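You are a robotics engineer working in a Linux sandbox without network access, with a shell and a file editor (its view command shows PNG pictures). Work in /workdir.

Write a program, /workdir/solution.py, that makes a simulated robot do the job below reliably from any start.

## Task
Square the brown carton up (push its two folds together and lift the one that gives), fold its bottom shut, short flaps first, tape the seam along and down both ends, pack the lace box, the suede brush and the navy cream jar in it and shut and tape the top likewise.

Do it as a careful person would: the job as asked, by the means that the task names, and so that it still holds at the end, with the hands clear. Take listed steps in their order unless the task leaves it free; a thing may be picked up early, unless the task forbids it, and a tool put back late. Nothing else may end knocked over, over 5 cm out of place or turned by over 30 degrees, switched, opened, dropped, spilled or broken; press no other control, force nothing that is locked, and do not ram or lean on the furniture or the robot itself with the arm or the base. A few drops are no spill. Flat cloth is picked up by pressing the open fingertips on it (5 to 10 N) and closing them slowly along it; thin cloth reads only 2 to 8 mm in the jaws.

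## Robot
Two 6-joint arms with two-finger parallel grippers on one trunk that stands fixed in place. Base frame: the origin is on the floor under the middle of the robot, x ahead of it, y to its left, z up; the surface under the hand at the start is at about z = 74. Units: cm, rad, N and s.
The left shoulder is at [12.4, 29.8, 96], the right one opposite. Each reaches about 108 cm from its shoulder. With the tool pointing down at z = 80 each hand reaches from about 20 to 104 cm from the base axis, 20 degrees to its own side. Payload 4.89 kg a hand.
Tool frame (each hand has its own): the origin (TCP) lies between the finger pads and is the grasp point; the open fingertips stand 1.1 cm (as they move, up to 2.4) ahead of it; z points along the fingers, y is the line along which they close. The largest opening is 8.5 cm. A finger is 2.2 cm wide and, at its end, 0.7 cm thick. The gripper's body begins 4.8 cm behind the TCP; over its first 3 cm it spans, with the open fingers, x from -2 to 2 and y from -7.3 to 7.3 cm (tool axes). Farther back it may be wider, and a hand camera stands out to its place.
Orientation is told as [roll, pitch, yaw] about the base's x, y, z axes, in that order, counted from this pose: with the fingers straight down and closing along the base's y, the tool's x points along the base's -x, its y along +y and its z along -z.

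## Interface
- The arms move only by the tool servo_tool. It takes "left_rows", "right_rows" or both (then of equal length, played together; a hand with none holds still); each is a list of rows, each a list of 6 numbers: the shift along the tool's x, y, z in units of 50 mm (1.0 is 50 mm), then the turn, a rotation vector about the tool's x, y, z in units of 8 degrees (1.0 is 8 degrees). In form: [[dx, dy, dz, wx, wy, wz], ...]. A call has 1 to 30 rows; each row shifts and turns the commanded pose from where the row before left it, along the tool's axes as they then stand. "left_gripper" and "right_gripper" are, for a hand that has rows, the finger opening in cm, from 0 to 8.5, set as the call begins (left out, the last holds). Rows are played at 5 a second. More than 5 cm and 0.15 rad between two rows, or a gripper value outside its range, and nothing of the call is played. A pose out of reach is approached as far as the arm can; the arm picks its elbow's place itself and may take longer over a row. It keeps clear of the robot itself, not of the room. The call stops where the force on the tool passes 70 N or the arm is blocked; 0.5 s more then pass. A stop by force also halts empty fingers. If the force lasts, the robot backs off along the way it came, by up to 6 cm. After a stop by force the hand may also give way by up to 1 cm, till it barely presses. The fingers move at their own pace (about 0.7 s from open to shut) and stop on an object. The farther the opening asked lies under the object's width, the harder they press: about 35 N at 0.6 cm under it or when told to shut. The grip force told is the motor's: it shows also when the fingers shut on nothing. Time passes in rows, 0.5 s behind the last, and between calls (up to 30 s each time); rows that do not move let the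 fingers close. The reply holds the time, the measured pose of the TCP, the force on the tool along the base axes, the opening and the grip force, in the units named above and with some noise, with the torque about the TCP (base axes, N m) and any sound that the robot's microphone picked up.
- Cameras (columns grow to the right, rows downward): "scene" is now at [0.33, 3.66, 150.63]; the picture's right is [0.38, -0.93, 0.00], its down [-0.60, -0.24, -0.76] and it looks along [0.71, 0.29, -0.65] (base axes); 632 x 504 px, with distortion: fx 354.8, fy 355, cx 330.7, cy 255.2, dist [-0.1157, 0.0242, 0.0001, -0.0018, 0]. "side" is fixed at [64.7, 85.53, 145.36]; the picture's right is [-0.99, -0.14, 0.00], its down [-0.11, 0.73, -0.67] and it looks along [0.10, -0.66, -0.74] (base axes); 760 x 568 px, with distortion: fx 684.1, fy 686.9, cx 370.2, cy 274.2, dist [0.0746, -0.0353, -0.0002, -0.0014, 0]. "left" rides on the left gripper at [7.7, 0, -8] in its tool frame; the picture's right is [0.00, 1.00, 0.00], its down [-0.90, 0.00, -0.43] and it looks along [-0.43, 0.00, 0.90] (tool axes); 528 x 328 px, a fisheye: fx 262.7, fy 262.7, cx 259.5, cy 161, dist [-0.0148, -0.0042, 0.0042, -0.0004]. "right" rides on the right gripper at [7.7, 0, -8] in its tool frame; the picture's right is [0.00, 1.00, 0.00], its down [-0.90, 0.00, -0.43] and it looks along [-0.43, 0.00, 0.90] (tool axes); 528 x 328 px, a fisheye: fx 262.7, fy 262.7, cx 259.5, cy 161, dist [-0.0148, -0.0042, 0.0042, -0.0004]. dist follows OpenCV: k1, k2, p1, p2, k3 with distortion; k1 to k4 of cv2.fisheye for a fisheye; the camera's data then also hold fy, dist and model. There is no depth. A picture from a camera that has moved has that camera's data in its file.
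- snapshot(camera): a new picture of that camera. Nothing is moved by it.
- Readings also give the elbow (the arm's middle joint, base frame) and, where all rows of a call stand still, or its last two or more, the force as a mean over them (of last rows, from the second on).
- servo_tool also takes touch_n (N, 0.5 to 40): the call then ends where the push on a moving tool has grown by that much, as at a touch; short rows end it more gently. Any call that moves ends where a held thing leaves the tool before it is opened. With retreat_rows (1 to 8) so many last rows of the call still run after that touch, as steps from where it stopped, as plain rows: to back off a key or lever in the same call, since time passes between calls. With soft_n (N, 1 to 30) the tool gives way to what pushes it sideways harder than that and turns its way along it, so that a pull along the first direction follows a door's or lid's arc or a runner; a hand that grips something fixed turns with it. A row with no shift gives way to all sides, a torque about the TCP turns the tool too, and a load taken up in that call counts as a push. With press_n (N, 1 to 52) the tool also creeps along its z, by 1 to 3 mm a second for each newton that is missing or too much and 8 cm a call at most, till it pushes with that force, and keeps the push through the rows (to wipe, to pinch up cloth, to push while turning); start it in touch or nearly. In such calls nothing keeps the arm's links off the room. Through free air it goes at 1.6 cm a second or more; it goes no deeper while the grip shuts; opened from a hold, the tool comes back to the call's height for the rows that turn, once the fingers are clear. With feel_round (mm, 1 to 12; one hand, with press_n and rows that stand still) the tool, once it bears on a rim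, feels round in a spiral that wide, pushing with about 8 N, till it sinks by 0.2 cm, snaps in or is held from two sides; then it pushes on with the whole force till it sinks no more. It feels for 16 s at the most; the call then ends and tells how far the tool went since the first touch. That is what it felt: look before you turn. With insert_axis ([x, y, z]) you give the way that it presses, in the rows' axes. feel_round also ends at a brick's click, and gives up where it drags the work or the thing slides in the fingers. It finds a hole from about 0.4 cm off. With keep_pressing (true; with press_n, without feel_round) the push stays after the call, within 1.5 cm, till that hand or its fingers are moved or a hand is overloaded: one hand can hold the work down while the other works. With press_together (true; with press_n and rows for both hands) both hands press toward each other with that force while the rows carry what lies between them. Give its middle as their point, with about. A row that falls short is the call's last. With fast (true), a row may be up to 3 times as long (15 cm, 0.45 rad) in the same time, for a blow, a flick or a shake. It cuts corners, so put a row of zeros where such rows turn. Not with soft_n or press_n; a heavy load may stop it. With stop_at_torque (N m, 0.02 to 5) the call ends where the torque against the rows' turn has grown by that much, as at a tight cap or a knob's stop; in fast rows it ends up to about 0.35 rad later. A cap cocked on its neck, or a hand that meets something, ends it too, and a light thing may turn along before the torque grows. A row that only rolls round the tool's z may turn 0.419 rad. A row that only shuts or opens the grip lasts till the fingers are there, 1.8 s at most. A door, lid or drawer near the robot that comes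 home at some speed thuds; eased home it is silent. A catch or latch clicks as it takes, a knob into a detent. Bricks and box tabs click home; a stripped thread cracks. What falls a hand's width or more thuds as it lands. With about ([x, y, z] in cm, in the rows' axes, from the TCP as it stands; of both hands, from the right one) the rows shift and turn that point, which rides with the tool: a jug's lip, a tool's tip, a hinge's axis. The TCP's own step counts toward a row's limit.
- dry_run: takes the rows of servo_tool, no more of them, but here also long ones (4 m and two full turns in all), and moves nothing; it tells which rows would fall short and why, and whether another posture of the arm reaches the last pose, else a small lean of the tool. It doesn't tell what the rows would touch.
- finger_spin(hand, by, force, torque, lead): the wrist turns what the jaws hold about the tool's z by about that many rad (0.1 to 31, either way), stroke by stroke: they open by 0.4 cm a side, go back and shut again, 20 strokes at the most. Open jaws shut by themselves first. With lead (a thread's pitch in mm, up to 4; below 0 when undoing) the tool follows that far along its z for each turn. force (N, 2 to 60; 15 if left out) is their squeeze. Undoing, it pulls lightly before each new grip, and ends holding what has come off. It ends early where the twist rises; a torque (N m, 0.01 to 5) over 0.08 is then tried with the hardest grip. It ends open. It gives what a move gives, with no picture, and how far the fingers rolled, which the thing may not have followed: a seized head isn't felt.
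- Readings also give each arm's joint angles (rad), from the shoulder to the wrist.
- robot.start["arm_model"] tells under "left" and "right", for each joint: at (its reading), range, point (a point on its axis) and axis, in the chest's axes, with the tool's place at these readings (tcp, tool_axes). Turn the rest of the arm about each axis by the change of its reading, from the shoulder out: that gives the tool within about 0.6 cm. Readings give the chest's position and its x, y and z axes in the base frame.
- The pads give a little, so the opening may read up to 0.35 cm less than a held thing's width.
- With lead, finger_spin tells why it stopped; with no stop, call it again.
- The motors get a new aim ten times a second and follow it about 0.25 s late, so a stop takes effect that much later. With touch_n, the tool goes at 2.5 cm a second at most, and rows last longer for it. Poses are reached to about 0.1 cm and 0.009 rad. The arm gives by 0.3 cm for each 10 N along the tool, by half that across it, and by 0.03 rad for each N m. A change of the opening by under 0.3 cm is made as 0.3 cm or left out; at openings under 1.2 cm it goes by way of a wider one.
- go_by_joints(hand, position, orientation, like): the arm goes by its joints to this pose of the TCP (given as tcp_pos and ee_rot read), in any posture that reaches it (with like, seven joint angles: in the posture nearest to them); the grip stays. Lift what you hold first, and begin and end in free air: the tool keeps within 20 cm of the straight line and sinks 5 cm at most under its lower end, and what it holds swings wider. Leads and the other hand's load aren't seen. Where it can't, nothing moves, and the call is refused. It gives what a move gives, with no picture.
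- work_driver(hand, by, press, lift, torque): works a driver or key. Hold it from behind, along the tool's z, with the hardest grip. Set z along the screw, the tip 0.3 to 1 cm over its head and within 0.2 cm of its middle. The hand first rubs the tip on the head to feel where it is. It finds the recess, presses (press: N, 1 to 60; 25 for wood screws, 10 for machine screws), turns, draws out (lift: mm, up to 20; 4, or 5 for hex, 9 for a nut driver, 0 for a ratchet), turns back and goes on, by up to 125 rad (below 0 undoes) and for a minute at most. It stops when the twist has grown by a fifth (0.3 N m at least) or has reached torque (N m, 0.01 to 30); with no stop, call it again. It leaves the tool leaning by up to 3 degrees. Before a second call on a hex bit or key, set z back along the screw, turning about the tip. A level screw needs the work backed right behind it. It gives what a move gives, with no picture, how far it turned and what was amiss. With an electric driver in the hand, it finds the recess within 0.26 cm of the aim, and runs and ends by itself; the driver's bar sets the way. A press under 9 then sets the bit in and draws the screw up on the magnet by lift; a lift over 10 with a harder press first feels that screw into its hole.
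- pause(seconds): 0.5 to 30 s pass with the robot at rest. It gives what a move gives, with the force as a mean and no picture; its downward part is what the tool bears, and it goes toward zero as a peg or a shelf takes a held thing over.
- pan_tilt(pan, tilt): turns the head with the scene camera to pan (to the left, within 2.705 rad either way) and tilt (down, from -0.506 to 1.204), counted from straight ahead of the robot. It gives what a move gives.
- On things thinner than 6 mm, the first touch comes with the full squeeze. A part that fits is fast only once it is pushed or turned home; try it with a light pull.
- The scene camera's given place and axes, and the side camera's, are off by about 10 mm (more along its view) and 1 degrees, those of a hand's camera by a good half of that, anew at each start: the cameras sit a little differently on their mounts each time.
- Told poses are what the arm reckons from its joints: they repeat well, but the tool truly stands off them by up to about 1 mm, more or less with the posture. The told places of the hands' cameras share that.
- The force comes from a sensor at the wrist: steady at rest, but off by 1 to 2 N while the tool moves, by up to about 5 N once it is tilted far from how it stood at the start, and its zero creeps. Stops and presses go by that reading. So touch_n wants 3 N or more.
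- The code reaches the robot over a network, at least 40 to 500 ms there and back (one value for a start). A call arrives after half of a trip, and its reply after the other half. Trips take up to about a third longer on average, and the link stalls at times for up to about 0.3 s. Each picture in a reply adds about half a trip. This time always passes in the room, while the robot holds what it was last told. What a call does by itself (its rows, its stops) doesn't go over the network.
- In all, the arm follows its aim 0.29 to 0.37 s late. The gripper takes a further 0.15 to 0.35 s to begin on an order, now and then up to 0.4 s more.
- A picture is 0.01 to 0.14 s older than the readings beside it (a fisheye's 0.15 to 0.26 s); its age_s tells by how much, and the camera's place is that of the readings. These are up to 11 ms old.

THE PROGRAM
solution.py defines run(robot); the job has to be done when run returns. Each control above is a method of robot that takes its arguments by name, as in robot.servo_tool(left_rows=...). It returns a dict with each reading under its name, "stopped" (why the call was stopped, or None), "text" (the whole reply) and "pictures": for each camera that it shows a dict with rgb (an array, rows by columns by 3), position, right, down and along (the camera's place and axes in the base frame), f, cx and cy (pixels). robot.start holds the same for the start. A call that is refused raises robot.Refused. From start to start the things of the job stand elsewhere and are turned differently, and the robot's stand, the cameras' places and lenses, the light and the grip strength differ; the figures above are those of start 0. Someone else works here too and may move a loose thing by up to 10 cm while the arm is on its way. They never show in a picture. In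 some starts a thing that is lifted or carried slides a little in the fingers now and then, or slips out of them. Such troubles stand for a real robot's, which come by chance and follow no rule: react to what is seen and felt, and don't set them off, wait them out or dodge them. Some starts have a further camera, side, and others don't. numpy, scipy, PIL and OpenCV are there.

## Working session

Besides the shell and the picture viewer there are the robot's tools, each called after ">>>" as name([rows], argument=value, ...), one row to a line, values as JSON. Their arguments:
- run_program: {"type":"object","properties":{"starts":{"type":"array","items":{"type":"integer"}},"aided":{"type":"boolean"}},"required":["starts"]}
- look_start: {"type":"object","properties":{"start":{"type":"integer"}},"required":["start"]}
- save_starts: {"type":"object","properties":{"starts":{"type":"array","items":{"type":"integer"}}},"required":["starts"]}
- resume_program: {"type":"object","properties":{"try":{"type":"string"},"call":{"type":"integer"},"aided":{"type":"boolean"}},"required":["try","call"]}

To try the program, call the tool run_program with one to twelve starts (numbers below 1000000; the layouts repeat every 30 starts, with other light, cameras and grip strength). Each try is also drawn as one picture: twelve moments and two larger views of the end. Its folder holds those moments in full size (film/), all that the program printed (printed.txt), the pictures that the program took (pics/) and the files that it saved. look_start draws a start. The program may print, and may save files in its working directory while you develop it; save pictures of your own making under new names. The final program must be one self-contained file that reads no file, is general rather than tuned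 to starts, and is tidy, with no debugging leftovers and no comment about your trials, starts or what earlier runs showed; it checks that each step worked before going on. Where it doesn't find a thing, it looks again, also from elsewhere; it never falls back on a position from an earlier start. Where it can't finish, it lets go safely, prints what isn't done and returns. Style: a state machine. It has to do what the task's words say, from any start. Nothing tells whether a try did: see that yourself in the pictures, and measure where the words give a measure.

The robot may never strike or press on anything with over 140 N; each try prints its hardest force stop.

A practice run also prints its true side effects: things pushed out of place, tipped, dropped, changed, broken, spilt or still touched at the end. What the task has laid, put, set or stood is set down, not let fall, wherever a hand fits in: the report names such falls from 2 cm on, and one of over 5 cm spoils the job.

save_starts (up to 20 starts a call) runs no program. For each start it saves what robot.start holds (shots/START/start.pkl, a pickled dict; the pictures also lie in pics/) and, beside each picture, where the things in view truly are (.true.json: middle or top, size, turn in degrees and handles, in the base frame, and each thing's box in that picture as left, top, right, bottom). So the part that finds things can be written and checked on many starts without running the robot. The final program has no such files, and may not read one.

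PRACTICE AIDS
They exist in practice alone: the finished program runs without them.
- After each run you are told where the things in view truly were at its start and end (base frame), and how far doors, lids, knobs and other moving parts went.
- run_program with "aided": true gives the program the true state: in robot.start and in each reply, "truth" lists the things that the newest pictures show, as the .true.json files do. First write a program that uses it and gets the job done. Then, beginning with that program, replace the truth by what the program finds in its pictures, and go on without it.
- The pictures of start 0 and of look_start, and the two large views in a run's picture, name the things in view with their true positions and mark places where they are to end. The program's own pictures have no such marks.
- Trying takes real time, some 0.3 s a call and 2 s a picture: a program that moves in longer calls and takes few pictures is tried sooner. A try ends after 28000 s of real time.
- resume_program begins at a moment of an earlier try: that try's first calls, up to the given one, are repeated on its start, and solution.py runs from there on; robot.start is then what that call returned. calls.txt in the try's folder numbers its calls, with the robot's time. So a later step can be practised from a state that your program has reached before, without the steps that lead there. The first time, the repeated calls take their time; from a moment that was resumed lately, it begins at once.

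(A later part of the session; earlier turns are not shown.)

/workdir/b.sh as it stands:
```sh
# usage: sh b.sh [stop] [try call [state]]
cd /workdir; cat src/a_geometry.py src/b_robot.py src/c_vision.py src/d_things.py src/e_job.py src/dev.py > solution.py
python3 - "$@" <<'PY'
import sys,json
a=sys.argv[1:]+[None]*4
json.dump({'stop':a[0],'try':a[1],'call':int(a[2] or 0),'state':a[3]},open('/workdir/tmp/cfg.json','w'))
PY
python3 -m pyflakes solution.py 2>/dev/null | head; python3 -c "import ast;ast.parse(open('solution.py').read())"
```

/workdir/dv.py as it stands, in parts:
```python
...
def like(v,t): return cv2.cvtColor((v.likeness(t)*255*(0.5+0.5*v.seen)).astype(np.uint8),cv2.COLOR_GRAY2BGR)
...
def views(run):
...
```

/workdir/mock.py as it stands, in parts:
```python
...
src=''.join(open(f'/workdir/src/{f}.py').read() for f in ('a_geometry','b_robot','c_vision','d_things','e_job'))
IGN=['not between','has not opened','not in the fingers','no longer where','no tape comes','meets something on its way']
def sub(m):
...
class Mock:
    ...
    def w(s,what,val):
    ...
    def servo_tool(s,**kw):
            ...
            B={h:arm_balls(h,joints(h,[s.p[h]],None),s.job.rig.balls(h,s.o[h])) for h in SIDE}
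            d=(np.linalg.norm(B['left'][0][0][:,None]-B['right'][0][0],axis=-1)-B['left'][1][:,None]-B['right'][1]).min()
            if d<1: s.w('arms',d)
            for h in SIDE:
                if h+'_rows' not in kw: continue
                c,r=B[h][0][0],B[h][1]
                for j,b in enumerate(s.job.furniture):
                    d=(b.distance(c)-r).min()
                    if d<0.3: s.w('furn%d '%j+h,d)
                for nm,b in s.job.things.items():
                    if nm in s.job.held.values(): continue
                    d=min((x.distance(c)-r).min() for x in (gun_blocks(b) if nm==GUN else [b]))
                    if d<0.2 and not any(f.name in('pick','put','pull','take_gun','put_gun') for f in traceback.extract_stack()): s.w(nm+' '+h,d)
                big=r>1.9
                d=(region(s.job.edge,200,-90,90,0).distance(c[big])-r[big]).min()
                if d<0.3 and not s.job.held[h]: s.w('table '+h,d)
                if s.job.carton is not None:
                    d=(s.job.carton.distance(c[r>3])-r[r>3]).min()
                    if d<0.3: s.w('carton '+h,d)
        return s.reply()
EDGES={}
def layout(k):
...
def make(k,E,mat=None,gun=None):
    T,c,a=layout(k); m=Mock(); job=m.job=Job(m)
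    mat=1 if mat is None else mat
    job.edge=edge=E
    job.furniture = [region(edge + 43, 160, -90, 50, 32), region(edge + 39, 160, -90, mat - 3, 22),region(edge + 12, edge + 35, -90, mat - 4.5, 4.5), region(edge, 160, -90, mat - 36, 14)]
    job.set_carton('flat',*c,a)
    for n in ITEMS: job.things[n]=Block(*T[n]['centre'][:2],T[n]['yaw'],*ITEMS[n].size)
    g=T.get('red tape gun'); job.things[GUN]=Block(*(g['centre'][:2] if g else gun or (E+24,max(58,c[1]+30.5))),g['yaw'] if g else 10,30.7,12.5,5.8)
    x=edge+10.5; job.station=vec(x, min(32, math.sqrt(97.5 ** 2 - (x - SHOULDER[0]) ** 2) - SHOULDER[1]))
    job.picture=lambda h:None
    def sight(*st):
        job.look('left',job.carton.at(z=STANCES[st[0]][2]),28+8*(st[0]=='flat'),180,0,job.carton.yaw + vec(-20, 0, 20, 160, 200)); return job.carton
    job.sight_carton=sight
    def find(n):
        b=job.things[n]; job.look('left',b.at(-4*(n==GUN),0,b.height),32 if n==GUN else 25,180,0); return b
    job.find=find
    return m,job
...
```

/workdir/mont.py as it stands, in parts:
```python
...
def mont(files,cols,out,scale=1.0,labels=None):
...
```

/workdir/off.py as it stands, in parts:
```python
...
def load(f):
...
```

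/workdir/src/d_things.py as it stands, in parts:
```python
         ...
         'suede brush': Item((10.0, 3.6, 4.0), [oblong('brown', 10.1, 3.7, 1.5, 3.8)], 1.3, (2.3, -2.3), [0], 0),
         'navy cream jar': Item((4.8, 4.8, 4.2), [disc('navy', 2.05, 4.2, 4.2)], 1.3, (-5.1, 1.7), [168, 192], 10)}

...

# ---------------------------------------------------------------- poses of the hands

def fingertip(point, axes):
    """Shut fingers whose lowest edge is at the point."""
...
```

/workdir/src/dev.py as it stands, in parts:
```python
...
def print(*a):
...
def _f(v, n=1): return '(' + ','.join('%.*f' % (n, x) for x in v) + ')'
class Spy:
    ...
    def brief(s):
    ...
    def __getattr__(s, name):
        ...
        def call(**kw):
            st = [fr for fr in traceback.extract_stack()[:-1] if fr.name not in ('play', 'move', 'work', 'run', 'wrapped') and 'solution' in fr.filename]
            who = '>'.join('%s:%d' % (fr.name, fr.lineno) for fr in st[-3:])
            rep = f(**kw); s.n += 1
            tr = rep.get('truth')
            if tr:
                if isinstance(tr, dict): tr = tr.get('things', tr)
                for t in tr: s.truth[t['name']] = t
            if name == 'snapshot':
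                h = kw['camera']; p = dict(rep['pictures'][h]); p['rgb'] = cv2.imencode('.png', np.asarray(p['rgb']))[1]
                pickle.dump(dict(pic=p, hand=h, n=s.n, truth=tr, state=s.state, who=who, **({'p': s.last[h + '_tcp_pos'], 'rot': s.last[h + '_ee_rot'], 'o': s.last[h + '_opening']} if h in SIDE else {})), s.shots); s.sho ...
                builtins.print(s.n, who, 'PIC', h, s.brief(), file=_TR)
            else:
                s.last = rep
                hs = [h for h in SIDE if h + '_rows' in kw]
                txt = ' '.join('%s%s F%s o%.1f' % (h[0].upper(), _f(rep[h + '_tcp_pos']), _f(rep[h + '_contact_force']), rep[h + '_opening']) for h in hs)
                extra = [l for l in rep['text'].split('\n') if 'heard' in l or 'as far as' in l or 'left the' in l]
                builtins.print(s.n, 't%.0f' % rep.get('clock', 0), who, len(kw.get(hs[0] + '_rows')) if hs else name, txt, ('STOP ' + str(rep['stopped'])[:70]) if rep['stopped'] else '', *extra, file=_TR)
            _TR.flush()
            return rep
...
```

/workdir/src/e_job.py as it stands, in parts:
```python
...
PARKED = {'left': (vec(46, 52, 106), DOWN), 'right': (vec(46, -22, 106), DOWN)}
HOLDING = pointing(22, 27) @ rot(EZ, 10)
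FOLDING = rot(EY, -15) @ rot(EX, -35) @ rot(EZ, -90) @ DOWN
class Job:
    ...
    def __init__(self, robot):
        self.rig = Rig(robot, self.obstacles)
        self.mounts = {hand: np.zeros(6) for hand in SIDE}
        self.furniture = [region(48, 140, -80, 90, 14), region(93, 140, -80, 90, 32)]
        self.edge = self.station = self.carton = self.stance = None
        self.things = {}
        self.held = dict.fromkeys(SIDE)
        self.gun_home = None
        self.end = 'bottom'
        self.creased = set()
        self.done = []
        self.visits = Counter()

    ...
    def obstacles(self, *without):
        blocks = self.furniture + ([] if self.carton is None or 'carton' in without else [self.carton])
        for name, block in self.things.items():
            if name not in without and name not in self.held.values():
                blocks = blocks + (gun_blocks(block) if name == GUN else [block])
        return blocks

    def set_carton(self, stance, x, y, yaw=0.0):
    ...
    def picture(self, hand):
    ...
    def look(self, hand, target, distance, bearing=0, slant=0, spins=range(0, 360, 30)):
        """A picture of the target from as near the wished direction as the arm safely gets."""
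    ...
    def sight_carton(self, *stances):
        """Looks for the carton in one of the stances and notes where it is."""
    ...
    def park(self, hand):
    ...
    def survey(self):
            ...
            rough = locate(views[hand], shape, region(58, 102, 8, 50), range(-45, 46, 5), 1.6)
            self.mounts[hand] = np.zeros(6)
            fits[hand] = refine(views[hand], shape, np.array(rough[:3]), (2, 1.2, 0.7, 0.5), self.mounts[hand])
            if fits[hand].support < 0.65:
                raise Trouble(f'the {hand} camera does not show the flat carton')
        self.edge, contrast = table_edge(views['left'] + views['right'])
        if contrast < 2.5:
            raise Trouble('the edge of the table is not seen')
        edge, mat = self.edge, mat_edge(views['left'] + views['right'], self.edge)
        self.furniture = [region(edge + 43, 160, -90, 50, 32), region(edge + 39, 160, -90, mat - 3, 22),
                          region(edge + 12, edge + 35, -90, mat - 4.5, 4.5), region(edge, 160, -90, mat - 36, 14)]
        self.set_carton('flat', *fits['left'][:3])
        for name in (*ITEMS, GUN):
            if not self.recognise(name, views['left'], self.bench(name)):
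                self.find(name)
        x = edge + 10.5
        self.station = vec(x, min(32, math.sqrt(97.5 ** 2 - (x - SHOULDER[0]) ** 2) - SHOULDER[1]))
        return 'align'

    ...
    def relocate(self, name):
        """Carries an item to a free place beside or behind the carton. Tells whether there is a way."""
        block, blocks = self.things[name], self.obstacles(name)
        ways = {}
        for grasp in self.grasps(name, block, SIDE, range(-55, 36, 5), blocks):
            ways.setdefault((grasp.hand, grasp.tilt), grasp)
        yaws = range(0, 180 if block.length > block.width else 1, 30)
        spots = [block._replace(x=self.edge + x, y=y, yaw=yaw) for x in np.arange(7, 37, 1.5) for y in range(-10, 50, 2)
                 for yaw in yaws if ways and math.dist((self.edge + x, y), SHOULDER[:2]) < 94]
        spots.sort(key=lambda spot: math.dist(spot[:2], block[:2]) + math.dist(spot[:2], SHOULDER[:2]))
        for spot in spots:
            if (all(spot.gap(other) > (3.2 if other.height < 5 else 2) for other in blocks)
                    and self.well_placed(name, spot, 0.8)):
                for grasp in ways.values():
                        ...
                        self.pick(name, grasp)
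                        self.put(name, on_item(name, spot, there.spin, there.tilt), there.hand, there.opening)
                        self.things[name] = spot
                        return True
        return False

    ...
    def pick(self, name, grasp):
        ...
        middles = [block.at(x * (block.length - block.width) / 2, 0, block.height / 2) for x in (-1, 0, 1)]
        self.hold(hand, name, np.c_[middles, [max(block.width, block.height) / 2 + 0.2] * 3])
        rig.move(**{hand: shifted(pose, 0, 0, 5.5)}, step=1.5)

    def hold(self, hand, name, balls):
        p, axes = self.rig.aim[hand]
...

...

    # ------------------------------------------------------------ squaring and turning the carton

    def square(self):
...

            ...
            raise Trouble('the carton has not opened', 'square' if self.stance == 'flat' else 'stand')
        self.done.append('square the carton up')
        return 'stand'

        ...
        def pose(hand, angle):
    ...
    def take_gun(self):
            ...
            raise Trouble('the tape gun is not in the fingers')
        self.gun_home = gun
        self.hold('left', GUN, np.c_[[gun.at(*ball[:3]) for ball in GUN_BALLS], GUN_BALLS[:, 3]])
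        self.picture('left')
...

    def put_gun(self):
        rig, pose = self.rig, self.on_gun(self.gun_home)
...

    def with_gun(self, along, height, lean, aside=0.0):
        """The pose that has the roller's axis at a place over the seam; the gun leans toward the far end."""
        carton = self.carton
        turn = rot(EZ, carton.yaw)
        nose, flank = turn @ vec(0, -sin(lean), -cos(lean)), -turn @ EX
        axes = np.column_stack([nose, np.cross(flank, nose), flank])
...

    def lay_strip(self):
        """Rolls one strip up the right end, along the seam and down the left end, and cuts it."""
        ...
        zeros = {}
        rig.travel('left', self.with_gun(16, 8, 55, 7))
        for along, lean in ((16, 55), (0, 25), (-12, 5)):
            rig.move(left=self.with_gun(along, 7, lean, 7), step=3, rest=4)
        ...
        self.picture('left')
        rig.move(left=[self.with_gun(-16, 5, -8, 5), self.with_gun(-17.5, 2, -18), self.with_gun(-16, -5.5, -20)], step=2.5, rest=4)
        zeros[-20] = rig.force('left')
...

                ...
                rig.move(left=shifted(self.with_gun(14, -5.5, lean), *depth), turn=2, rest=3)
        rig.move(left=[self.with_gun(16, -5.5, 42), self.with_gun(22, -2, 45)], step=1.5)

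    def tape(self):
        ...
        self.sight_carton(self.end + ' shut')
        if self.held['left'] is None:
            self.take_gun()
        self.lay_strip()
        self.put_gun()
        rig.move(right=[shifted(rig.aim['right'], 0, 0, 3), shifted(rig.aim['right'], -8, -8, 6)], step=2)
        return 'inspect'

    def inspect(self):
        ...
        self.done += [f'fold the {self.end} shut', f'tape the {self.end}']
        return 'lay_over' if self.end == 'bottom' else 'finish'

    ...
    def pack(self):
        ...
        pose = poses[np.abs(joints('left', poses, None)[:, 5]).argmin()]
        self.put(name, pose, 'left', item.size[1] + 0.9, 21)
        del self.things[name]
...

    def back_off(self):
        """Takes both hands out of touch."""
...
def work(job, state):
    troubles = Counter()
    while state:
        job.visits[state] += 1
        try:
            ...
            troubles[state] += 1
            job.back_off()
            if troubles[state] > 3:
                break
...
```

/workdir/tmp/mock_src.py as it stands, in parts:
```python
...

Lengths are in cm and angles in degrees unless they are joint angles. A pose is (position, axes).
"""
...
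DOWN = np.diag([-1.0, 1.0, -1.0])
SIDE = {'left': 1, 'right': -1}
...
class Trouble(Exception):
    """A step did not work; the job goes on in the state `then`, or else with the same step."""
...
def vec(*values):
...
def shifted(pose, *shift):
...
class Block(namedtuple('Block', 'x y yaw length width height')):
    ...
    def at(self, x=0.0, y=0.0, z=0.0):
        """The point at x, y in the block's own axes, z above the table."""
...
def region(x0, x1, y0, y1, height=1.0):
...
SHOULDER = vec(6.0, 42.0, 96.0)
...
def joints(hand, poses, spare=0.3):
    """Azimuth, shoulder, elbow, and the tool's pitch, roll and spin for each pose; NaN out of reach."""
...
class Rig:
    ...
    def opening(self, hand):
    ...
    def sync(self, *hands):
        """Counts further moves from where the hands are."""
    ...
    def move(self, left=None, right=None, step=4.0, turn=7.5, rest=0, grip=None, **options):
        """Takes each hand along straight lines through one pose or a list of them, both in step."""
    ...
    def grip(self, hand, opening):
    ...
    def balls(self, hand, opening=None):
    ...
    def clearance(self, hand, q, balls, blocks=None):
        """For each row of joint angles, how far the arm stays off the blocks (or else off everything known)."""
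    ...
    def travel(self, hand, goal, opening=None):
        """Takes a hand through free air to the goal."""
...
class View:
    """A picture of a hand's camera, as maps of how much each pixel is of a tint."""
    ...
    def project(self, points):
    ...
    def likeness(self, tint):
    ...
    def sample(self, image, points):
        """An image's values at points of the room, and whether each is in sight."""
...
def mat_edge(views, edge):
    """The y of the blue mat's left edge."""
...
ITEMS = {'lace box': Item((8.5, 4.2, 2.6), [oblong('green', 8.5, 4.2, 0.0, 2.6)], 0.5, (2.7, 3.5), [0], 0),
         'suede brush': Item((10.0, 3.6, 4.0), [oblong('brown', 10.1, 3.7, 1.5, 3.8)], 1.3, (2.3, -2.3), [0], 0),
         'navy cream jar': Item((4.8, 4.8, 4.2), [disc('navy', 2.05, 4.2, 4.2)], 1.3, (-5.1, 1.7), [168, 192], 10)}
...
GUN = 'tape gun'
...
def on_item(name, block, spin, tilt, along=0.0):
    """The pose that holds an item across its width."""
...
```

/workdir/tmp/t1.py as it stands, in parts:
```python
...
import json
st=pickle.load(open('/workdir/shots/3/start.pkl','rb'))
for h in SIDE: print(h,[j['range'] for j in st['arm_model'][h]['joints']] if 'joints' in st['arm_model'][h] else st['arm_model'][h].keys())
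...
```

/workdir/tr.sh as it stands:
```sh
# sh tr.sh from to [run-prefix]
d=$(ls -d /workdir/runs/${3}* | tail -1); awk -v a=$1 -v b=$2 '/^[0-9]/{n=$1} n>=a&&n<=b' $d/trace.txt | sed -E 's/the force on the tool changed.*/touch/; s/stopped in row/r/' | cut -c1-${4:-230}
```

View /workdir/runs/028_start3/film.png

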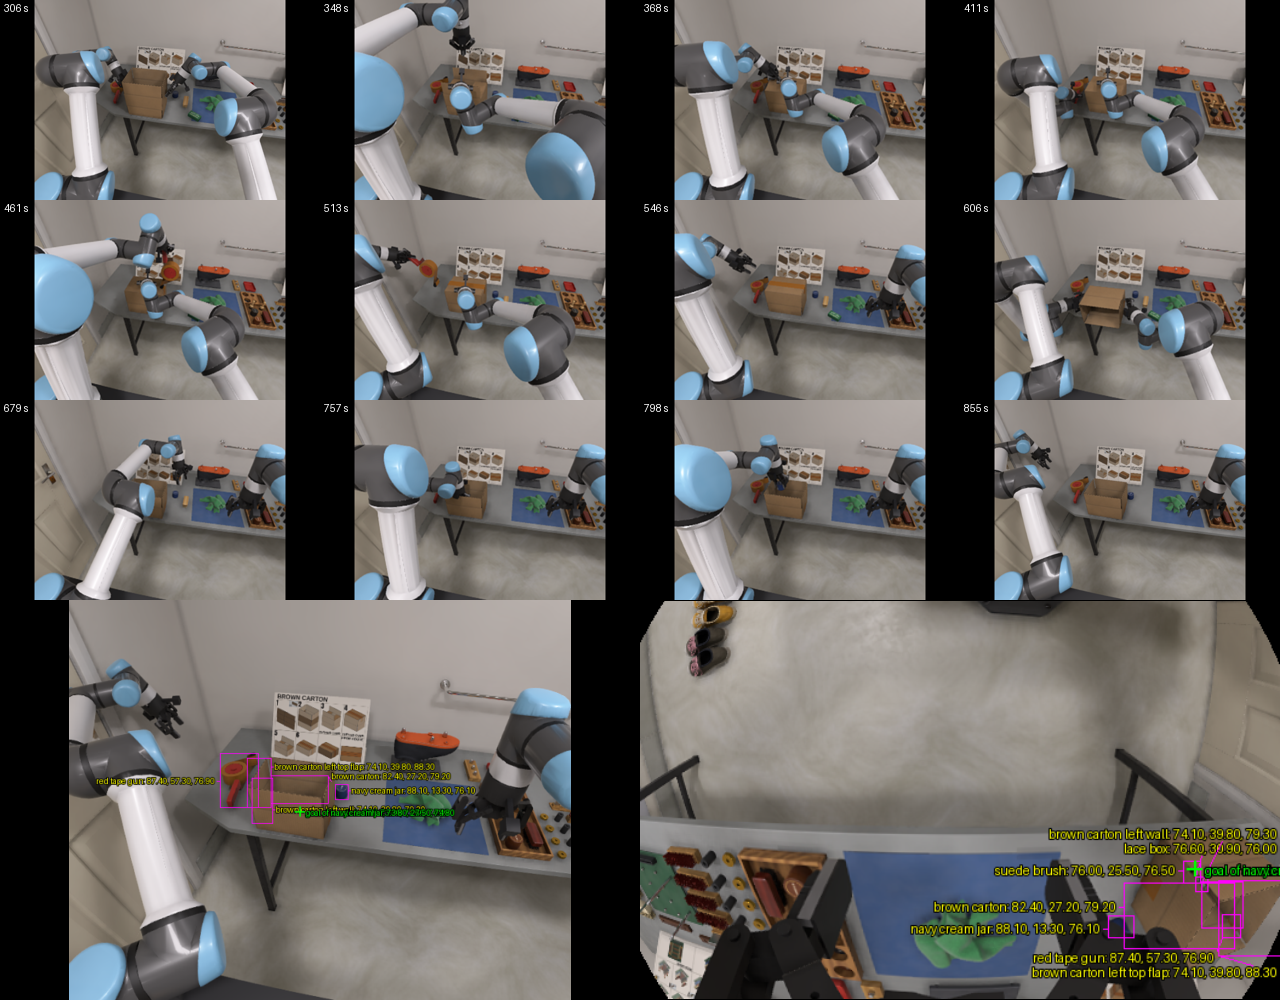

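```bash
cd /workdir; sh tr.sh 283 292 | cut -c1-200; cat > tmp/t3.py <<'EOF'
exec(open('/workdir/dv.py').read())
import json
ims=[]
for k in (3,13,7,0):
    st=pickle.load(open(f'/workdir/shots/{k}/start.pkl','rb'))
    for cam in ('left',):
        p=st['pictures'][cam]
        v=View(p,'left',(np.array(st['left_tcp_pos']),DOWN),8.5); img=np.ascontiguousarray(p['rgb'][...,::-1])
        for y,c in ((90,(0,0,255)),(100,(0,255,0)),(110,(255,0,0)),(120,(0,255,255))):
            for q in v.project(np.array([(x,y,0) for x in range(-40,130,8)])): cv2.circle(img,(int(q[0]),int(q[1])),1,c,-1)
        ims.append(img)
mont(ims,2,'/workdir/tmp/m1.png',1)
EOF
python3 tmp/t3.py
```

```text
283 t836 sight_carton:703>look:695>travel:316 30 L(78.6,28.9,111.1) F(-0.5,0.8,0.4) o7.6 
284 t837 sight_carton:703>look:695>travel:316 1 L(78.6,28.9,111.1) F(-0.4,0.8,0.2) o7.6 
285 look:696>picture:678>picture:320 PIC left bbf90 btf-2 bw90 fbf90 ftf1 lbf90 ltf0 lw90 rbf90 rtf-0 rw90
286 t842 close_look:736>look:695>travel:316 13 L(90.6,14.9,93.3) F(-0.7,0.8,0.0) o7.6 
287 look:696>picture:678>picture:320 PIC left bbf90 btf-2 bw90 fbf90 ftf1 lbf90 ltf0 lw90 rbf90 rtf-0 rw90
288 t844 close_look:736>look:695>travel:316 3 L(90.1,19.6,92.6) F(-0.8,0.8,-0.8) o7.6 
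289 look:696>picture:678>picture:320 PIC left bbf90 btf-2 bw90 fbf90 ftf1 lbf90 ltf0 lw90 rbf90 rtf-0 rw90
290 t853 pack:1238>pick:922>travel:316 30 L(92.2,67.6,97.6) F(-0.3,0.3,-0.5) o7.6 
291 t855 pack:1238>pick:922>travel:316 30 L(89.5,77.8,97.4) F(-0.2,-0.3,-0.2) o7.6 STOP r 8 (left hand): the arm was blocked (forearm on somethin
## pack: a move ended early: r 8 (left hand): the arm was blocked (forearm on something outside); the commanded pose is now the measured one
## Not done: pack the navy cream jar, fold the top shut, tape the top
## [291 t855] end -0 bbf90 btf-2 bw90 fbf90 ftf1 lbf90 ltf0 lw90 rbf90 rtf-0 rw90
```

View /workdir/tmp/m1.png

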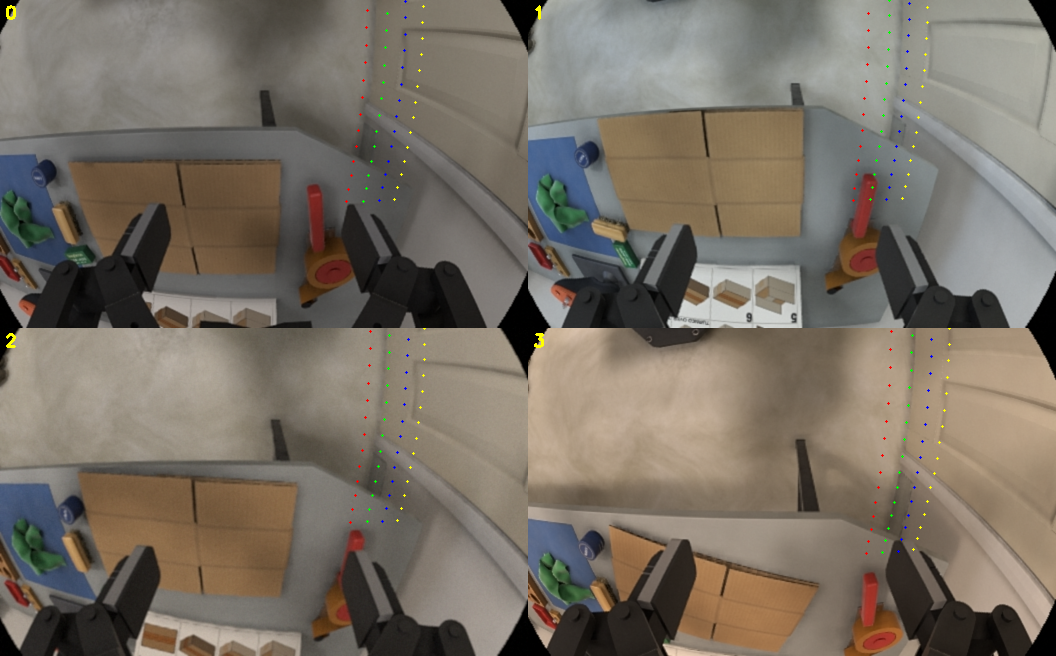

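```bash
cd /workdir; ls runs/028_start3/film; cat > tmp/t3.py <<'EOF'
exec(open('/workdir/dv.py').read())
V=views('028'); ims=[]
f=sorted(glob.glob('/workdir/runs/028_start3/film/*'))[8]
img=cv2.imread(f); print(f,img.shape)
p=pickle.load(open('/workdir/shots/3/start.pkl','rb'))['pictures']['scene']
R=np.column_stack([p['right'],p['down'],p['along']]); K=np.array([[p['f'],0,p['cx']],[0,p['fy'],p['cy']],[0,0,1]])
def proj(P): return cv2.projectPoints(((P-np.array(p['position']))@R).reshape(-1,3),np.zeros(3),np.zeros(3),K,np.array(p['dist']))[0][:,0]
big=cv2.resize(img[:330,:200],None,fx=3,fy=3,interpolation=cv2.INTER_CUBIC)
for x in (30,40,50,60):
  for z in (90,100,110,120):
    q=proj(vec(x,92,z))[0]*3; cv2.circle(big,(int(q[0]),int(q[1])),2,(0,0,255),-1); cv2.putText(big,f'{x},{z}',(int(q[0]),int(q[1])),0,0.35,(255,0,0))
cv2.imwrite('/workdir/tmp/m1.png',big[100:800])
EOF
python3 tmp/t3.py
```

```text
00_306s.png
01_348s.png
02_368s.png
03_411s.png
04_461s.png
05_513s.png
06_546s.png
07_606s.png
08_679s.png
09_757s.png
10_798s.png
11_855s.png
/workdir/runs/028_start3/film/08_679s.png (400, 640, 3)
```

View /workdir/tmp/m1.png

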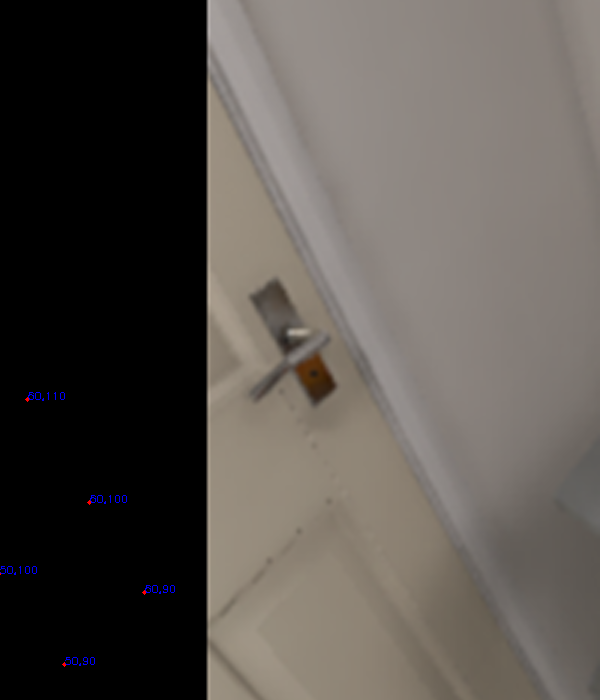

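```bash
cd /workdir; cat > tmp/t3.py <<'EOF'
exec(open('/workdir/dv.py').read())
p=pickle.load(open('/workdir/shots/3/start.pkl','rb'))['pictures']['scene']
R=np.column_stack([p['right'],p['down'],p['along']]); K=np.array([[p['f'],0,p['cx']],[0,p['fy'],p['cy']],[0,0,1]])
def ray(u,v):
    px=np.array([[[ (u/3-69)*1.26, (v+100)/3*1.26 ]]]); n=cv2.undistortPoints(px,K,np.array(p['dist']))[0,0]; return R@np.r_[n,1]
o=np.array(p['position'])
for nm,(u,v),ys in (('mount',(290,333),(92,94)),('knee',(326,338),(86,88)),('end',(254,395),(86,88)),('frame',(365,370),(92,)),('corner',(575,150),(92,))):
    d=ray(u,v); print(nm,*[o+d*(y-o[1])/d[1] for y in ys])
EOF
python3 tmp/t3.py
```

```text
mount [ 63.98  92.   103.19] [ 65.38  94.   102.15]
knee [ 63.2   86.   103.55] [ 64.68  88.   102.45]
end [ 52.89  86.   103.46] [ 54.13  88.   102.35]
frame [70.27 92.   94.06]
corner [122.44  92.   100.82]
```

```bash
cd /workdir; python3 - <<'EOF'
s=open('src/e_job.py').read()
a=s.index("        edge, mat = self.edge, mat_edge"); b=s.index("        self.set_carton('flat', *fits['left']")
s=s[:a]+"""        mat = mat_edge(views['left'] + views['right'], self.edge)
        self.furniture = surroundings(self.edge, mat)
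"""+s[b:]
s=s.replace("""        x = edge + 10.5
        self.station = vec(x, min(32, math.sqrt(97.5 ** 2 - (x - SHOULDER[0]) ** 2) - SHOULDER[1]))
""","""        self.station = work_place(self.edge, mat)
""")
s=s.replace("[region(48, 140, -80, 90, 14), region(93, 140, -80, 90, 32)]","[region(48, 140, -80, 90, 14), region(93, 140, -80, 90, 32), region(-50, 140, 84, 120, 120)]")
s=s.replace("self.with_gun(22, -2, 45)]","self.with_gun(19, -2, 38)]").replace("self.with_gun(16, 8, 55, 7))","self.with_gun(12, 8, 55, 7))").replace("((16, 55), (0, 25)","((12, 55), (0, 25)")
open('src/e_job.py','w').write(s)
s=open('src/d_things.py').read()
s=s.replace("[168, 192], 10)","[168, 192], -10)")
s=s.replace("""

# ---------------------------------------------------------------- poses""",'''

def surroundings(edge, mat):
    """Blocks to keep out of, laid out from the table's front edge and the mat's left edge."""
    card, shoe_stand = region(edge + 43, 160, -90, mat + 56, 32), region(edge + 39, 160, -90, mat - 3, 22)
    cloth, kit = region(edge + 12, edge + 35, -90, mat - 4.5, 4.5), region(edge, 160, -90, mat - 36, 14)
    wall, door_handle = region(-50, 160, mat + 95, 150, 150), region(edge - 12, edge + 3, mat + 89, 150, 33)
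    return [card, shoe_stand, cloth, kit, wall, door_handle]


def work_place(edge, mat):
    """Where the carton stands to be worked on: at the table's edge, in reach of both arms and off the wall."""
    x = edge + 10.5
    return vec(x, min(mat + 31, 32, math.sqrt(97.5 ** 2 - (x - SHOULDER[0]) ** 2) - SHOULDER[1]))


# ---------------------------------------------------------------- poses''')
open('src/d_things.py','w').write(s)
s=open('mock.py').read()
import re
s=re.sub(r"job.furniture = \[.*","job.furniture=surroundings(E,mat)",s)
s=re.sub(r"x=edge\+10.5; job.station=.*","job.station=work_place(E,mat)",s)
s=s.replace("if d<0.3: s.w('furn%d '","if d<(0.3 if j<4 else 4): s.w('furn%d '")
open('mock.py','w').write(s)
EOF
python3 mock.py 3,6,13,0,7 2>&1 | cut -c1-330 | grep -v "carton .* \(square\|short_flaps\|long_flaps\|pack\)"
```

```text
3 E 63.7 st [74.2 27. ] ali ali rel(jar)[90.2 10.   0. ][2s] rel(box)[91.7 18.   0. ][2s] squ sta sho lon tap ins lay set pac pac pac pac sho lon tap ins fin calls 237 rows 2659 13s
      arms top tape:1221>lay_strip:1181 0.6
      arms top tape:1221>lay_strip:1196>roll:1190 1.0
6 E 58.7 st [69.2 27. ] ali ali rel(jar)[65.7 -2.   0. ][1s] rel(box)[ 89.7   8.  120. ][1s] squ sta sho lon tap ins lay set pac pac pac pac sho lon tap ins fin calls 233 rows 2513 11s
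      arms top tape:1221>lay_strip:1181 -1.3
      arms top tape:1221>lay_strip:1196>roll:1190 -0.8
13 E 58.7 st [69.2 32. ] ali ali rel(jar)[74.7  8.   0. ][1s] rel(box)[ 86.7  22.  150. ][1s] squ sta sho lon tap ins lay set pac pac pac pac sho lon tap ins fin calls 236 rows 2583 13s
      furn5 left bottom tape:1222>put_gun:1156>travel:316 3.6
      arms top tape:1221>lay_strip:1181 0.6
0 E 58.7 st [69.2 32. ] ali ali rel(jar)[85.2 14.   0. ][1s] rel(box)-[0s] pul(box)[90.  20.6 95. ][0s] squ sta sho lon tap ins lay set pac pac pac pac sho lon tap ins fin calls 229 rows 2470 13s
      tape gun left bottom square:979 -0.7
      tape gun left bottom square:981 -0.7
      tape gun left bottom square:994 -0.6
      arms top tape:1221>lay_strip:1181 0.6
7 E 68.7 st [79.2 22.4] ali ali rel(jar)[98.2 28.   0. ][2s] rel(brush)[75.7 -6.  60. ][1s] rel(box)-[0s] pul(box)[  95.5    7.7 -177. ][0s] rel(box)[93.7 38.  90. ][2s] squ sta sho lon tap ins lay set pac pac pac pac sho lon tap ins fin calls 253 rows 2746 17s
      furn5 left top pack:1250>pick:934>travel:316 3.8
```

```bash
cd /workdir; sed -i 's/min(mat + 31, 32,/min(mat + 34, 32,/' src/d_things.py; sed -i 's/self.with_gun(-16, -5.5, -20)/self.with_gun(-15.5, -5.5, -20)/; s/pointing(22, 27)/pointing(20, 25)/' src/e_job.py; cat > tmp/t3.py <<'EOF'
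exec(open('/workdir/dv.py').read())
V=views('028'); ims=[]
print([(n,v.state) for n,v in V.items()])
for n in (191,193):
    v=V[n]; ims+=[np.ascontiguousarray(v.rgb[...,::-1]),like(v,'orange')]
for n in (142,149): ims.append(np.ascontiguousarray(V[n].rgb[...,::-1]))
for n in (235,250): ims.append(np.ascontiguousarray(V[n].rgb[...,::-1]))
mont(ims,2,'/workdir/tmp/m1.png',1)
EOF
python3 tmp/t3.py
```

```text
[(111, 'short_flaps'), (118, 'long_flaps'), (134, 'tape'), (136, 'tape'), (139, 'tape'), (142, 'tape'), (149, 'tape'), (191, 'inspect'), (193, 'inspect'), (197, 'lay_over'), (208, 'set_upright'), (220, 'pack'), (222, 'pack'), (224, 'pack'), (235, 'pack'), (237, 'pack'), (239, 'pack'), (250, 'pack'), (252, 'pack'), (254, 'pack'), (263, 'pack'), (265, 'pack'), (268, 'pack'), (277, 'pack'), (279, 'pack'), (282, 'pack'), (285, 'pack'), (287, 'pack'), (289, 'pack')]
```

View /workdir/tmp/m1.png

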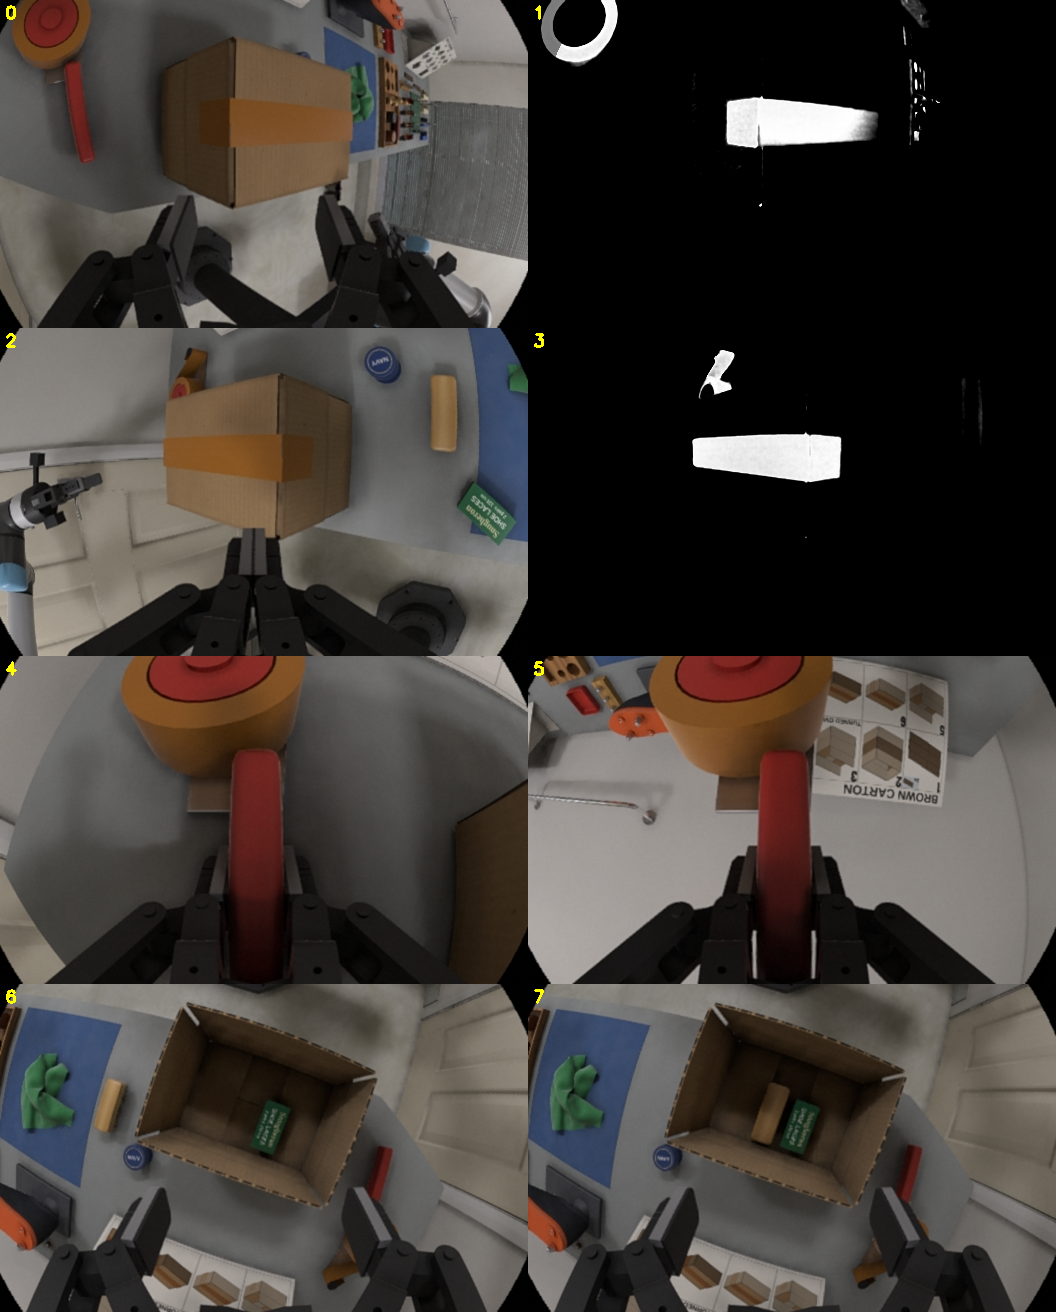

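```bash
cd /workdir; cat > tmp/t3.py <<'EOF'
exec(open('/workdir/dv.py').read())
V=views('028'); 
v=V[149]; img=np.ascontiguousarray(v.rgb[...,::-1])[0:170,270:440]
a=cv2.resize(cv2.rotate(img,cv2.ROTATE_180),None,fx=4,fy=4,interpolation=cv2.INTER_CUBIC)
cv2.imwrite('/workdir/tmp/m1.png',a)
EOF
python3 tmp/t3.py; ls tmp/*.png pics | head -20
```

```text
tmp/m1.png
tmp/m2.png

pics:
```

View /workdir/tmp/m1.png

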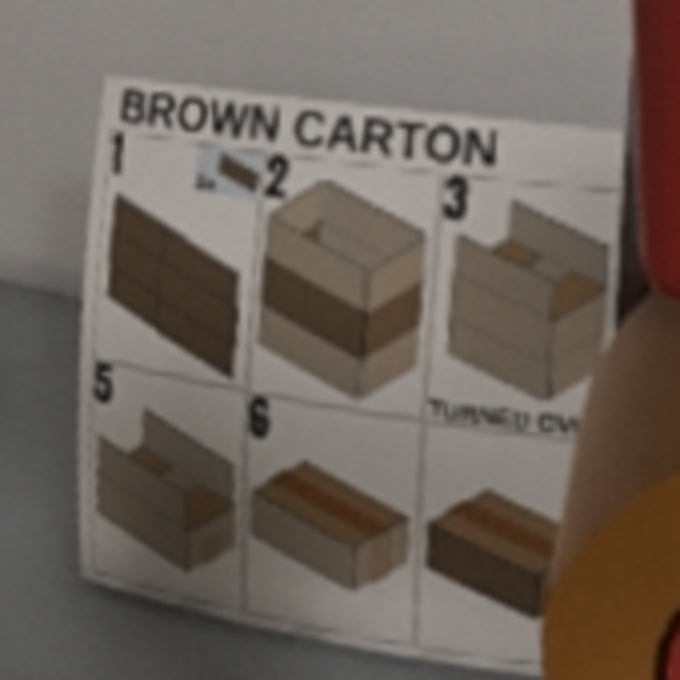

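```bash
cd /workdir; python3 - <<'EOF'
s=open('src/e_job.py').read()

# ---- holding
a=s.index("    def hold(self, hand"); b=s.index("    # ------------------------------------------------------------ squaring")
s=s[:a]+'''    def hold(self, hand, name, balls, opening):
        """Notes that a hand holds a thing, which the balls fill, and how it came to it."""
        p, axes = self.rig.aim[hand]
        self.held[hand] = Hold(name, (p, axes), opening)
        self.rig.load[hand] = np.c_[(balls[:, :3] - p) @ axes, balls[:, 3]]

    def put(self, hand, pose, opening, above=5.5):
        """Lowers a held thing till it stands, lets go and draws the hand back."""
        rig = self.rig
        rig.travel(hand, shifted(pose, 0, 0, above))
        rig.move(**{hand: shifted(pose, 0, 0, -1.2)}, step=0.5, touch_n=5)
        early = rig.pose(hand)[0][2] > pose[0][2] + 1.6
        if not early:
            rig.grip(hand, opening)
            self.held[hand] = rig.load[hand] = None
        rig.move(**{hand: shifted(pose, 0, 0, above)}, step=2)
        if early:
            raise Trouble(f'the {self.held[hand].name} meets something on its way down')

    def put_back(self, hand):
        self.put(hand, self.held[hand].pose, self.held[hand].opening)

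'''+s[b:]
s=s.replace("+ 0.2] * 3])","+ 0.2] * 3], grasp.opening)")
s=s.replace("self.put(name, on_item(name, spot, there.spin, there.tilt), there.hand, there.opening)","self.put(there.hand, on_item(name, spot, there.spin, there.tilt), there.opening)")
s=s.replace("self.put(name, pose, 'left', item.size[1] + 0.9, 21)","self.put('left', pose, item.size[1] + 0.9, 21)")
s=s.replace("""        for name, block in self.things.items():
            if name not in without and name not in self.held.values():""","""        without += tuple(hold.name for hold in self.held.values() if hold)
        for name, block in self.things.items():
            if name not in without:""")
s=s.replace("        self.gun_home = None\n","").replace("        self.gun_home = gun\n","")
s=s.replace("GUN_BALLS[:, 3]])","GUN_BALLS[:, 3]], 6)")
a=s.index("    def put_gun(self)"); b=s.index("    def with_gun(")
s=s[:a]+s[b:]
s=s.replace("""        if self.held['left'] is None:
            self.take_gun()
        self.lay_strip()
        self.put_gun()
""","""        self.take_gun()
        self.lay_strip()
        self.picture('left')
        self.put_back('left')
""")

# ---- inspect
a=s.index("        carton = self.carton\n        for hand, side in SIDE.items():\n            self.look("); b=s.index("        return 'lay_over' if")
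s=s[:a]+'''        carton = self.sight_carton(self.end + ' shut', self.end + ' open')
        for hand, side in SIDE.items():
            view = self.look(hand, carton.at(0, 9 * side, carton.height), 27, 90 * side + carton.yaw, 42)
            seam = [carton.at(x, y * side, carton.height) for x in (-0.9, 0.9) for y in np.arange(0, 11.6, 0.5)]
            tail = [carton.at(0, 12.3 * side, carton.height - down) for down in np.arange(0.5, 3.6, 0.25)]
            self.park(hand)
            for part, points in (('seam', seam), (hand + ' end', tail)):
                like, seen = view.sample(view.likeness('orange'), np.array(points))
                print(part, seen.mean(), like.round(1).min(), np.mean(like[seen] > 0.35))
                if seen.mean() < 0.6 or np.mean(like[seen] > 0.35) < 0.85:
                    raise Trouble(f'there is no tape on the {part}', 'long_flaps')
        self.done |= {f'fold the {self.end} shut', f'tape the {self.end}'}
'''+s[b:]
s=s.replace("self.done = []","self.done = set()").replace("self.done.append(","self.done.add(")

a=s.index("    def back_off(self)"); b=s.index("STEPS = ")
s=s[:a]+'''    def recover(self):
        """Takes both hands out of touch and puts back what they still hold."""
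        rig = self.rig
        rig.sync(*SIDE)
        for hand, side in SIDE.items():
            if self.held[hand] and rig.opening(hand) < WIDTHS[self.held[hand].name] - 0.5:
                print(f'The {self.held[hand].name} has slipped out of the fingers.')
                self.held[hand] = rig.load[hand] = None
            for _ in range(7):
                if rig.clearance(hand, joints(hand, [rig.aim[hand]], None), rig.balls(hand), self.obstacles()[-5:])[0] > 1:
                    break
                rig.move(**{hand: shifted(rig.aim[hand], 0, 0, 3)}, step=1.5)
        for hand in SIDE:
            if self.held[hand]:
                self.put_back(hand)


Grasp = namedtuple('Grasp', 'hand spin tilt opening')
Hold = namedtuple('Hold', 'name pose opening')
WIDTHS = {GUN: 2.2, **{name: item.size[1] for name, item in ITEMS.items()}}
'''+s[b:]
s=s.replace("""            job.back_off()
            if troubles[state] > 3:""","""            job.recover()
            if troubles[state] > 2:""")
s=s.replace("    while state:\n","    while state and job.visits[state] < 12:\n")
open('src/e_job.py','w').write(s)
s=open('mock.py').read()
s=s.replace("if nm in s.job.held.values(): continue","if nm in [x.name for x in s.job.held.values() if x]: continue").replace("'meets something on its way']","'meets something on its way','no tape on']")
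s=s.replace("job.picture=lambda h:None","job.picture=lambda h:FV()").replace("EDGES={}","class FV:\n    def likeness(s,t): return 0\n    def sample(s,a,p): return np.ones(len(p)),np.ones(len(p),bool)\n")
open('mock.py','w').write(s)
s=open('src/dev.py').read()
s=s.replace("builtins.print(s.n, who, 'PIC', h, s.brief(), file=_TR)","""builtins.print(s.n, who, 'PIC', h, s.brief(), *['%s%s%.0f/%s' % (t['name'].split()[-1], _f(t.get('centre', t.get('top'))), t['yaw'], t.get('tilt', '')) for t in tr or [] if t['name'] in (*ITEMS, 'red tape gun', 'brown carton inside')], file=_TR)""")
open('src/dev.py','w').write(s)
EOF
python3 mock.py 6 2>&1 | cut -c1-330 | grep -v "carton .* \(square\|short_flaps\|long_flaps\|pack\)"; sh b.sh
```

```text
seam 1.0 1.0 1.0
left end 1.0 1.0 1.0
seam 1.0 1.0 1.0
right end 1.0 1.0 1.0
seam 1.0 1.0 1.0
left end 1.0 1.0 1.0
seam 1.0 1.0 1.0
right end 1.0 1.0 1.0
6 E 58.7 st [69.2 30. ] ali ali rel(jar)[65.7 -2.   0. ][1s] rel(box)[ 89.7   8.  120. ][1s] squ sta sho lon tap ins lay set pac pac pac pac sho lon tap ins fin calls 231 rows 2549 12s
      arms top tape:1213>lay_strip:1174 0.4
      arms top tape:1213>lay_strip:1189>roll:1183 0.7
      furn5 left top tape:1215>put_back:967>put:956>travel:316 3.1
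```

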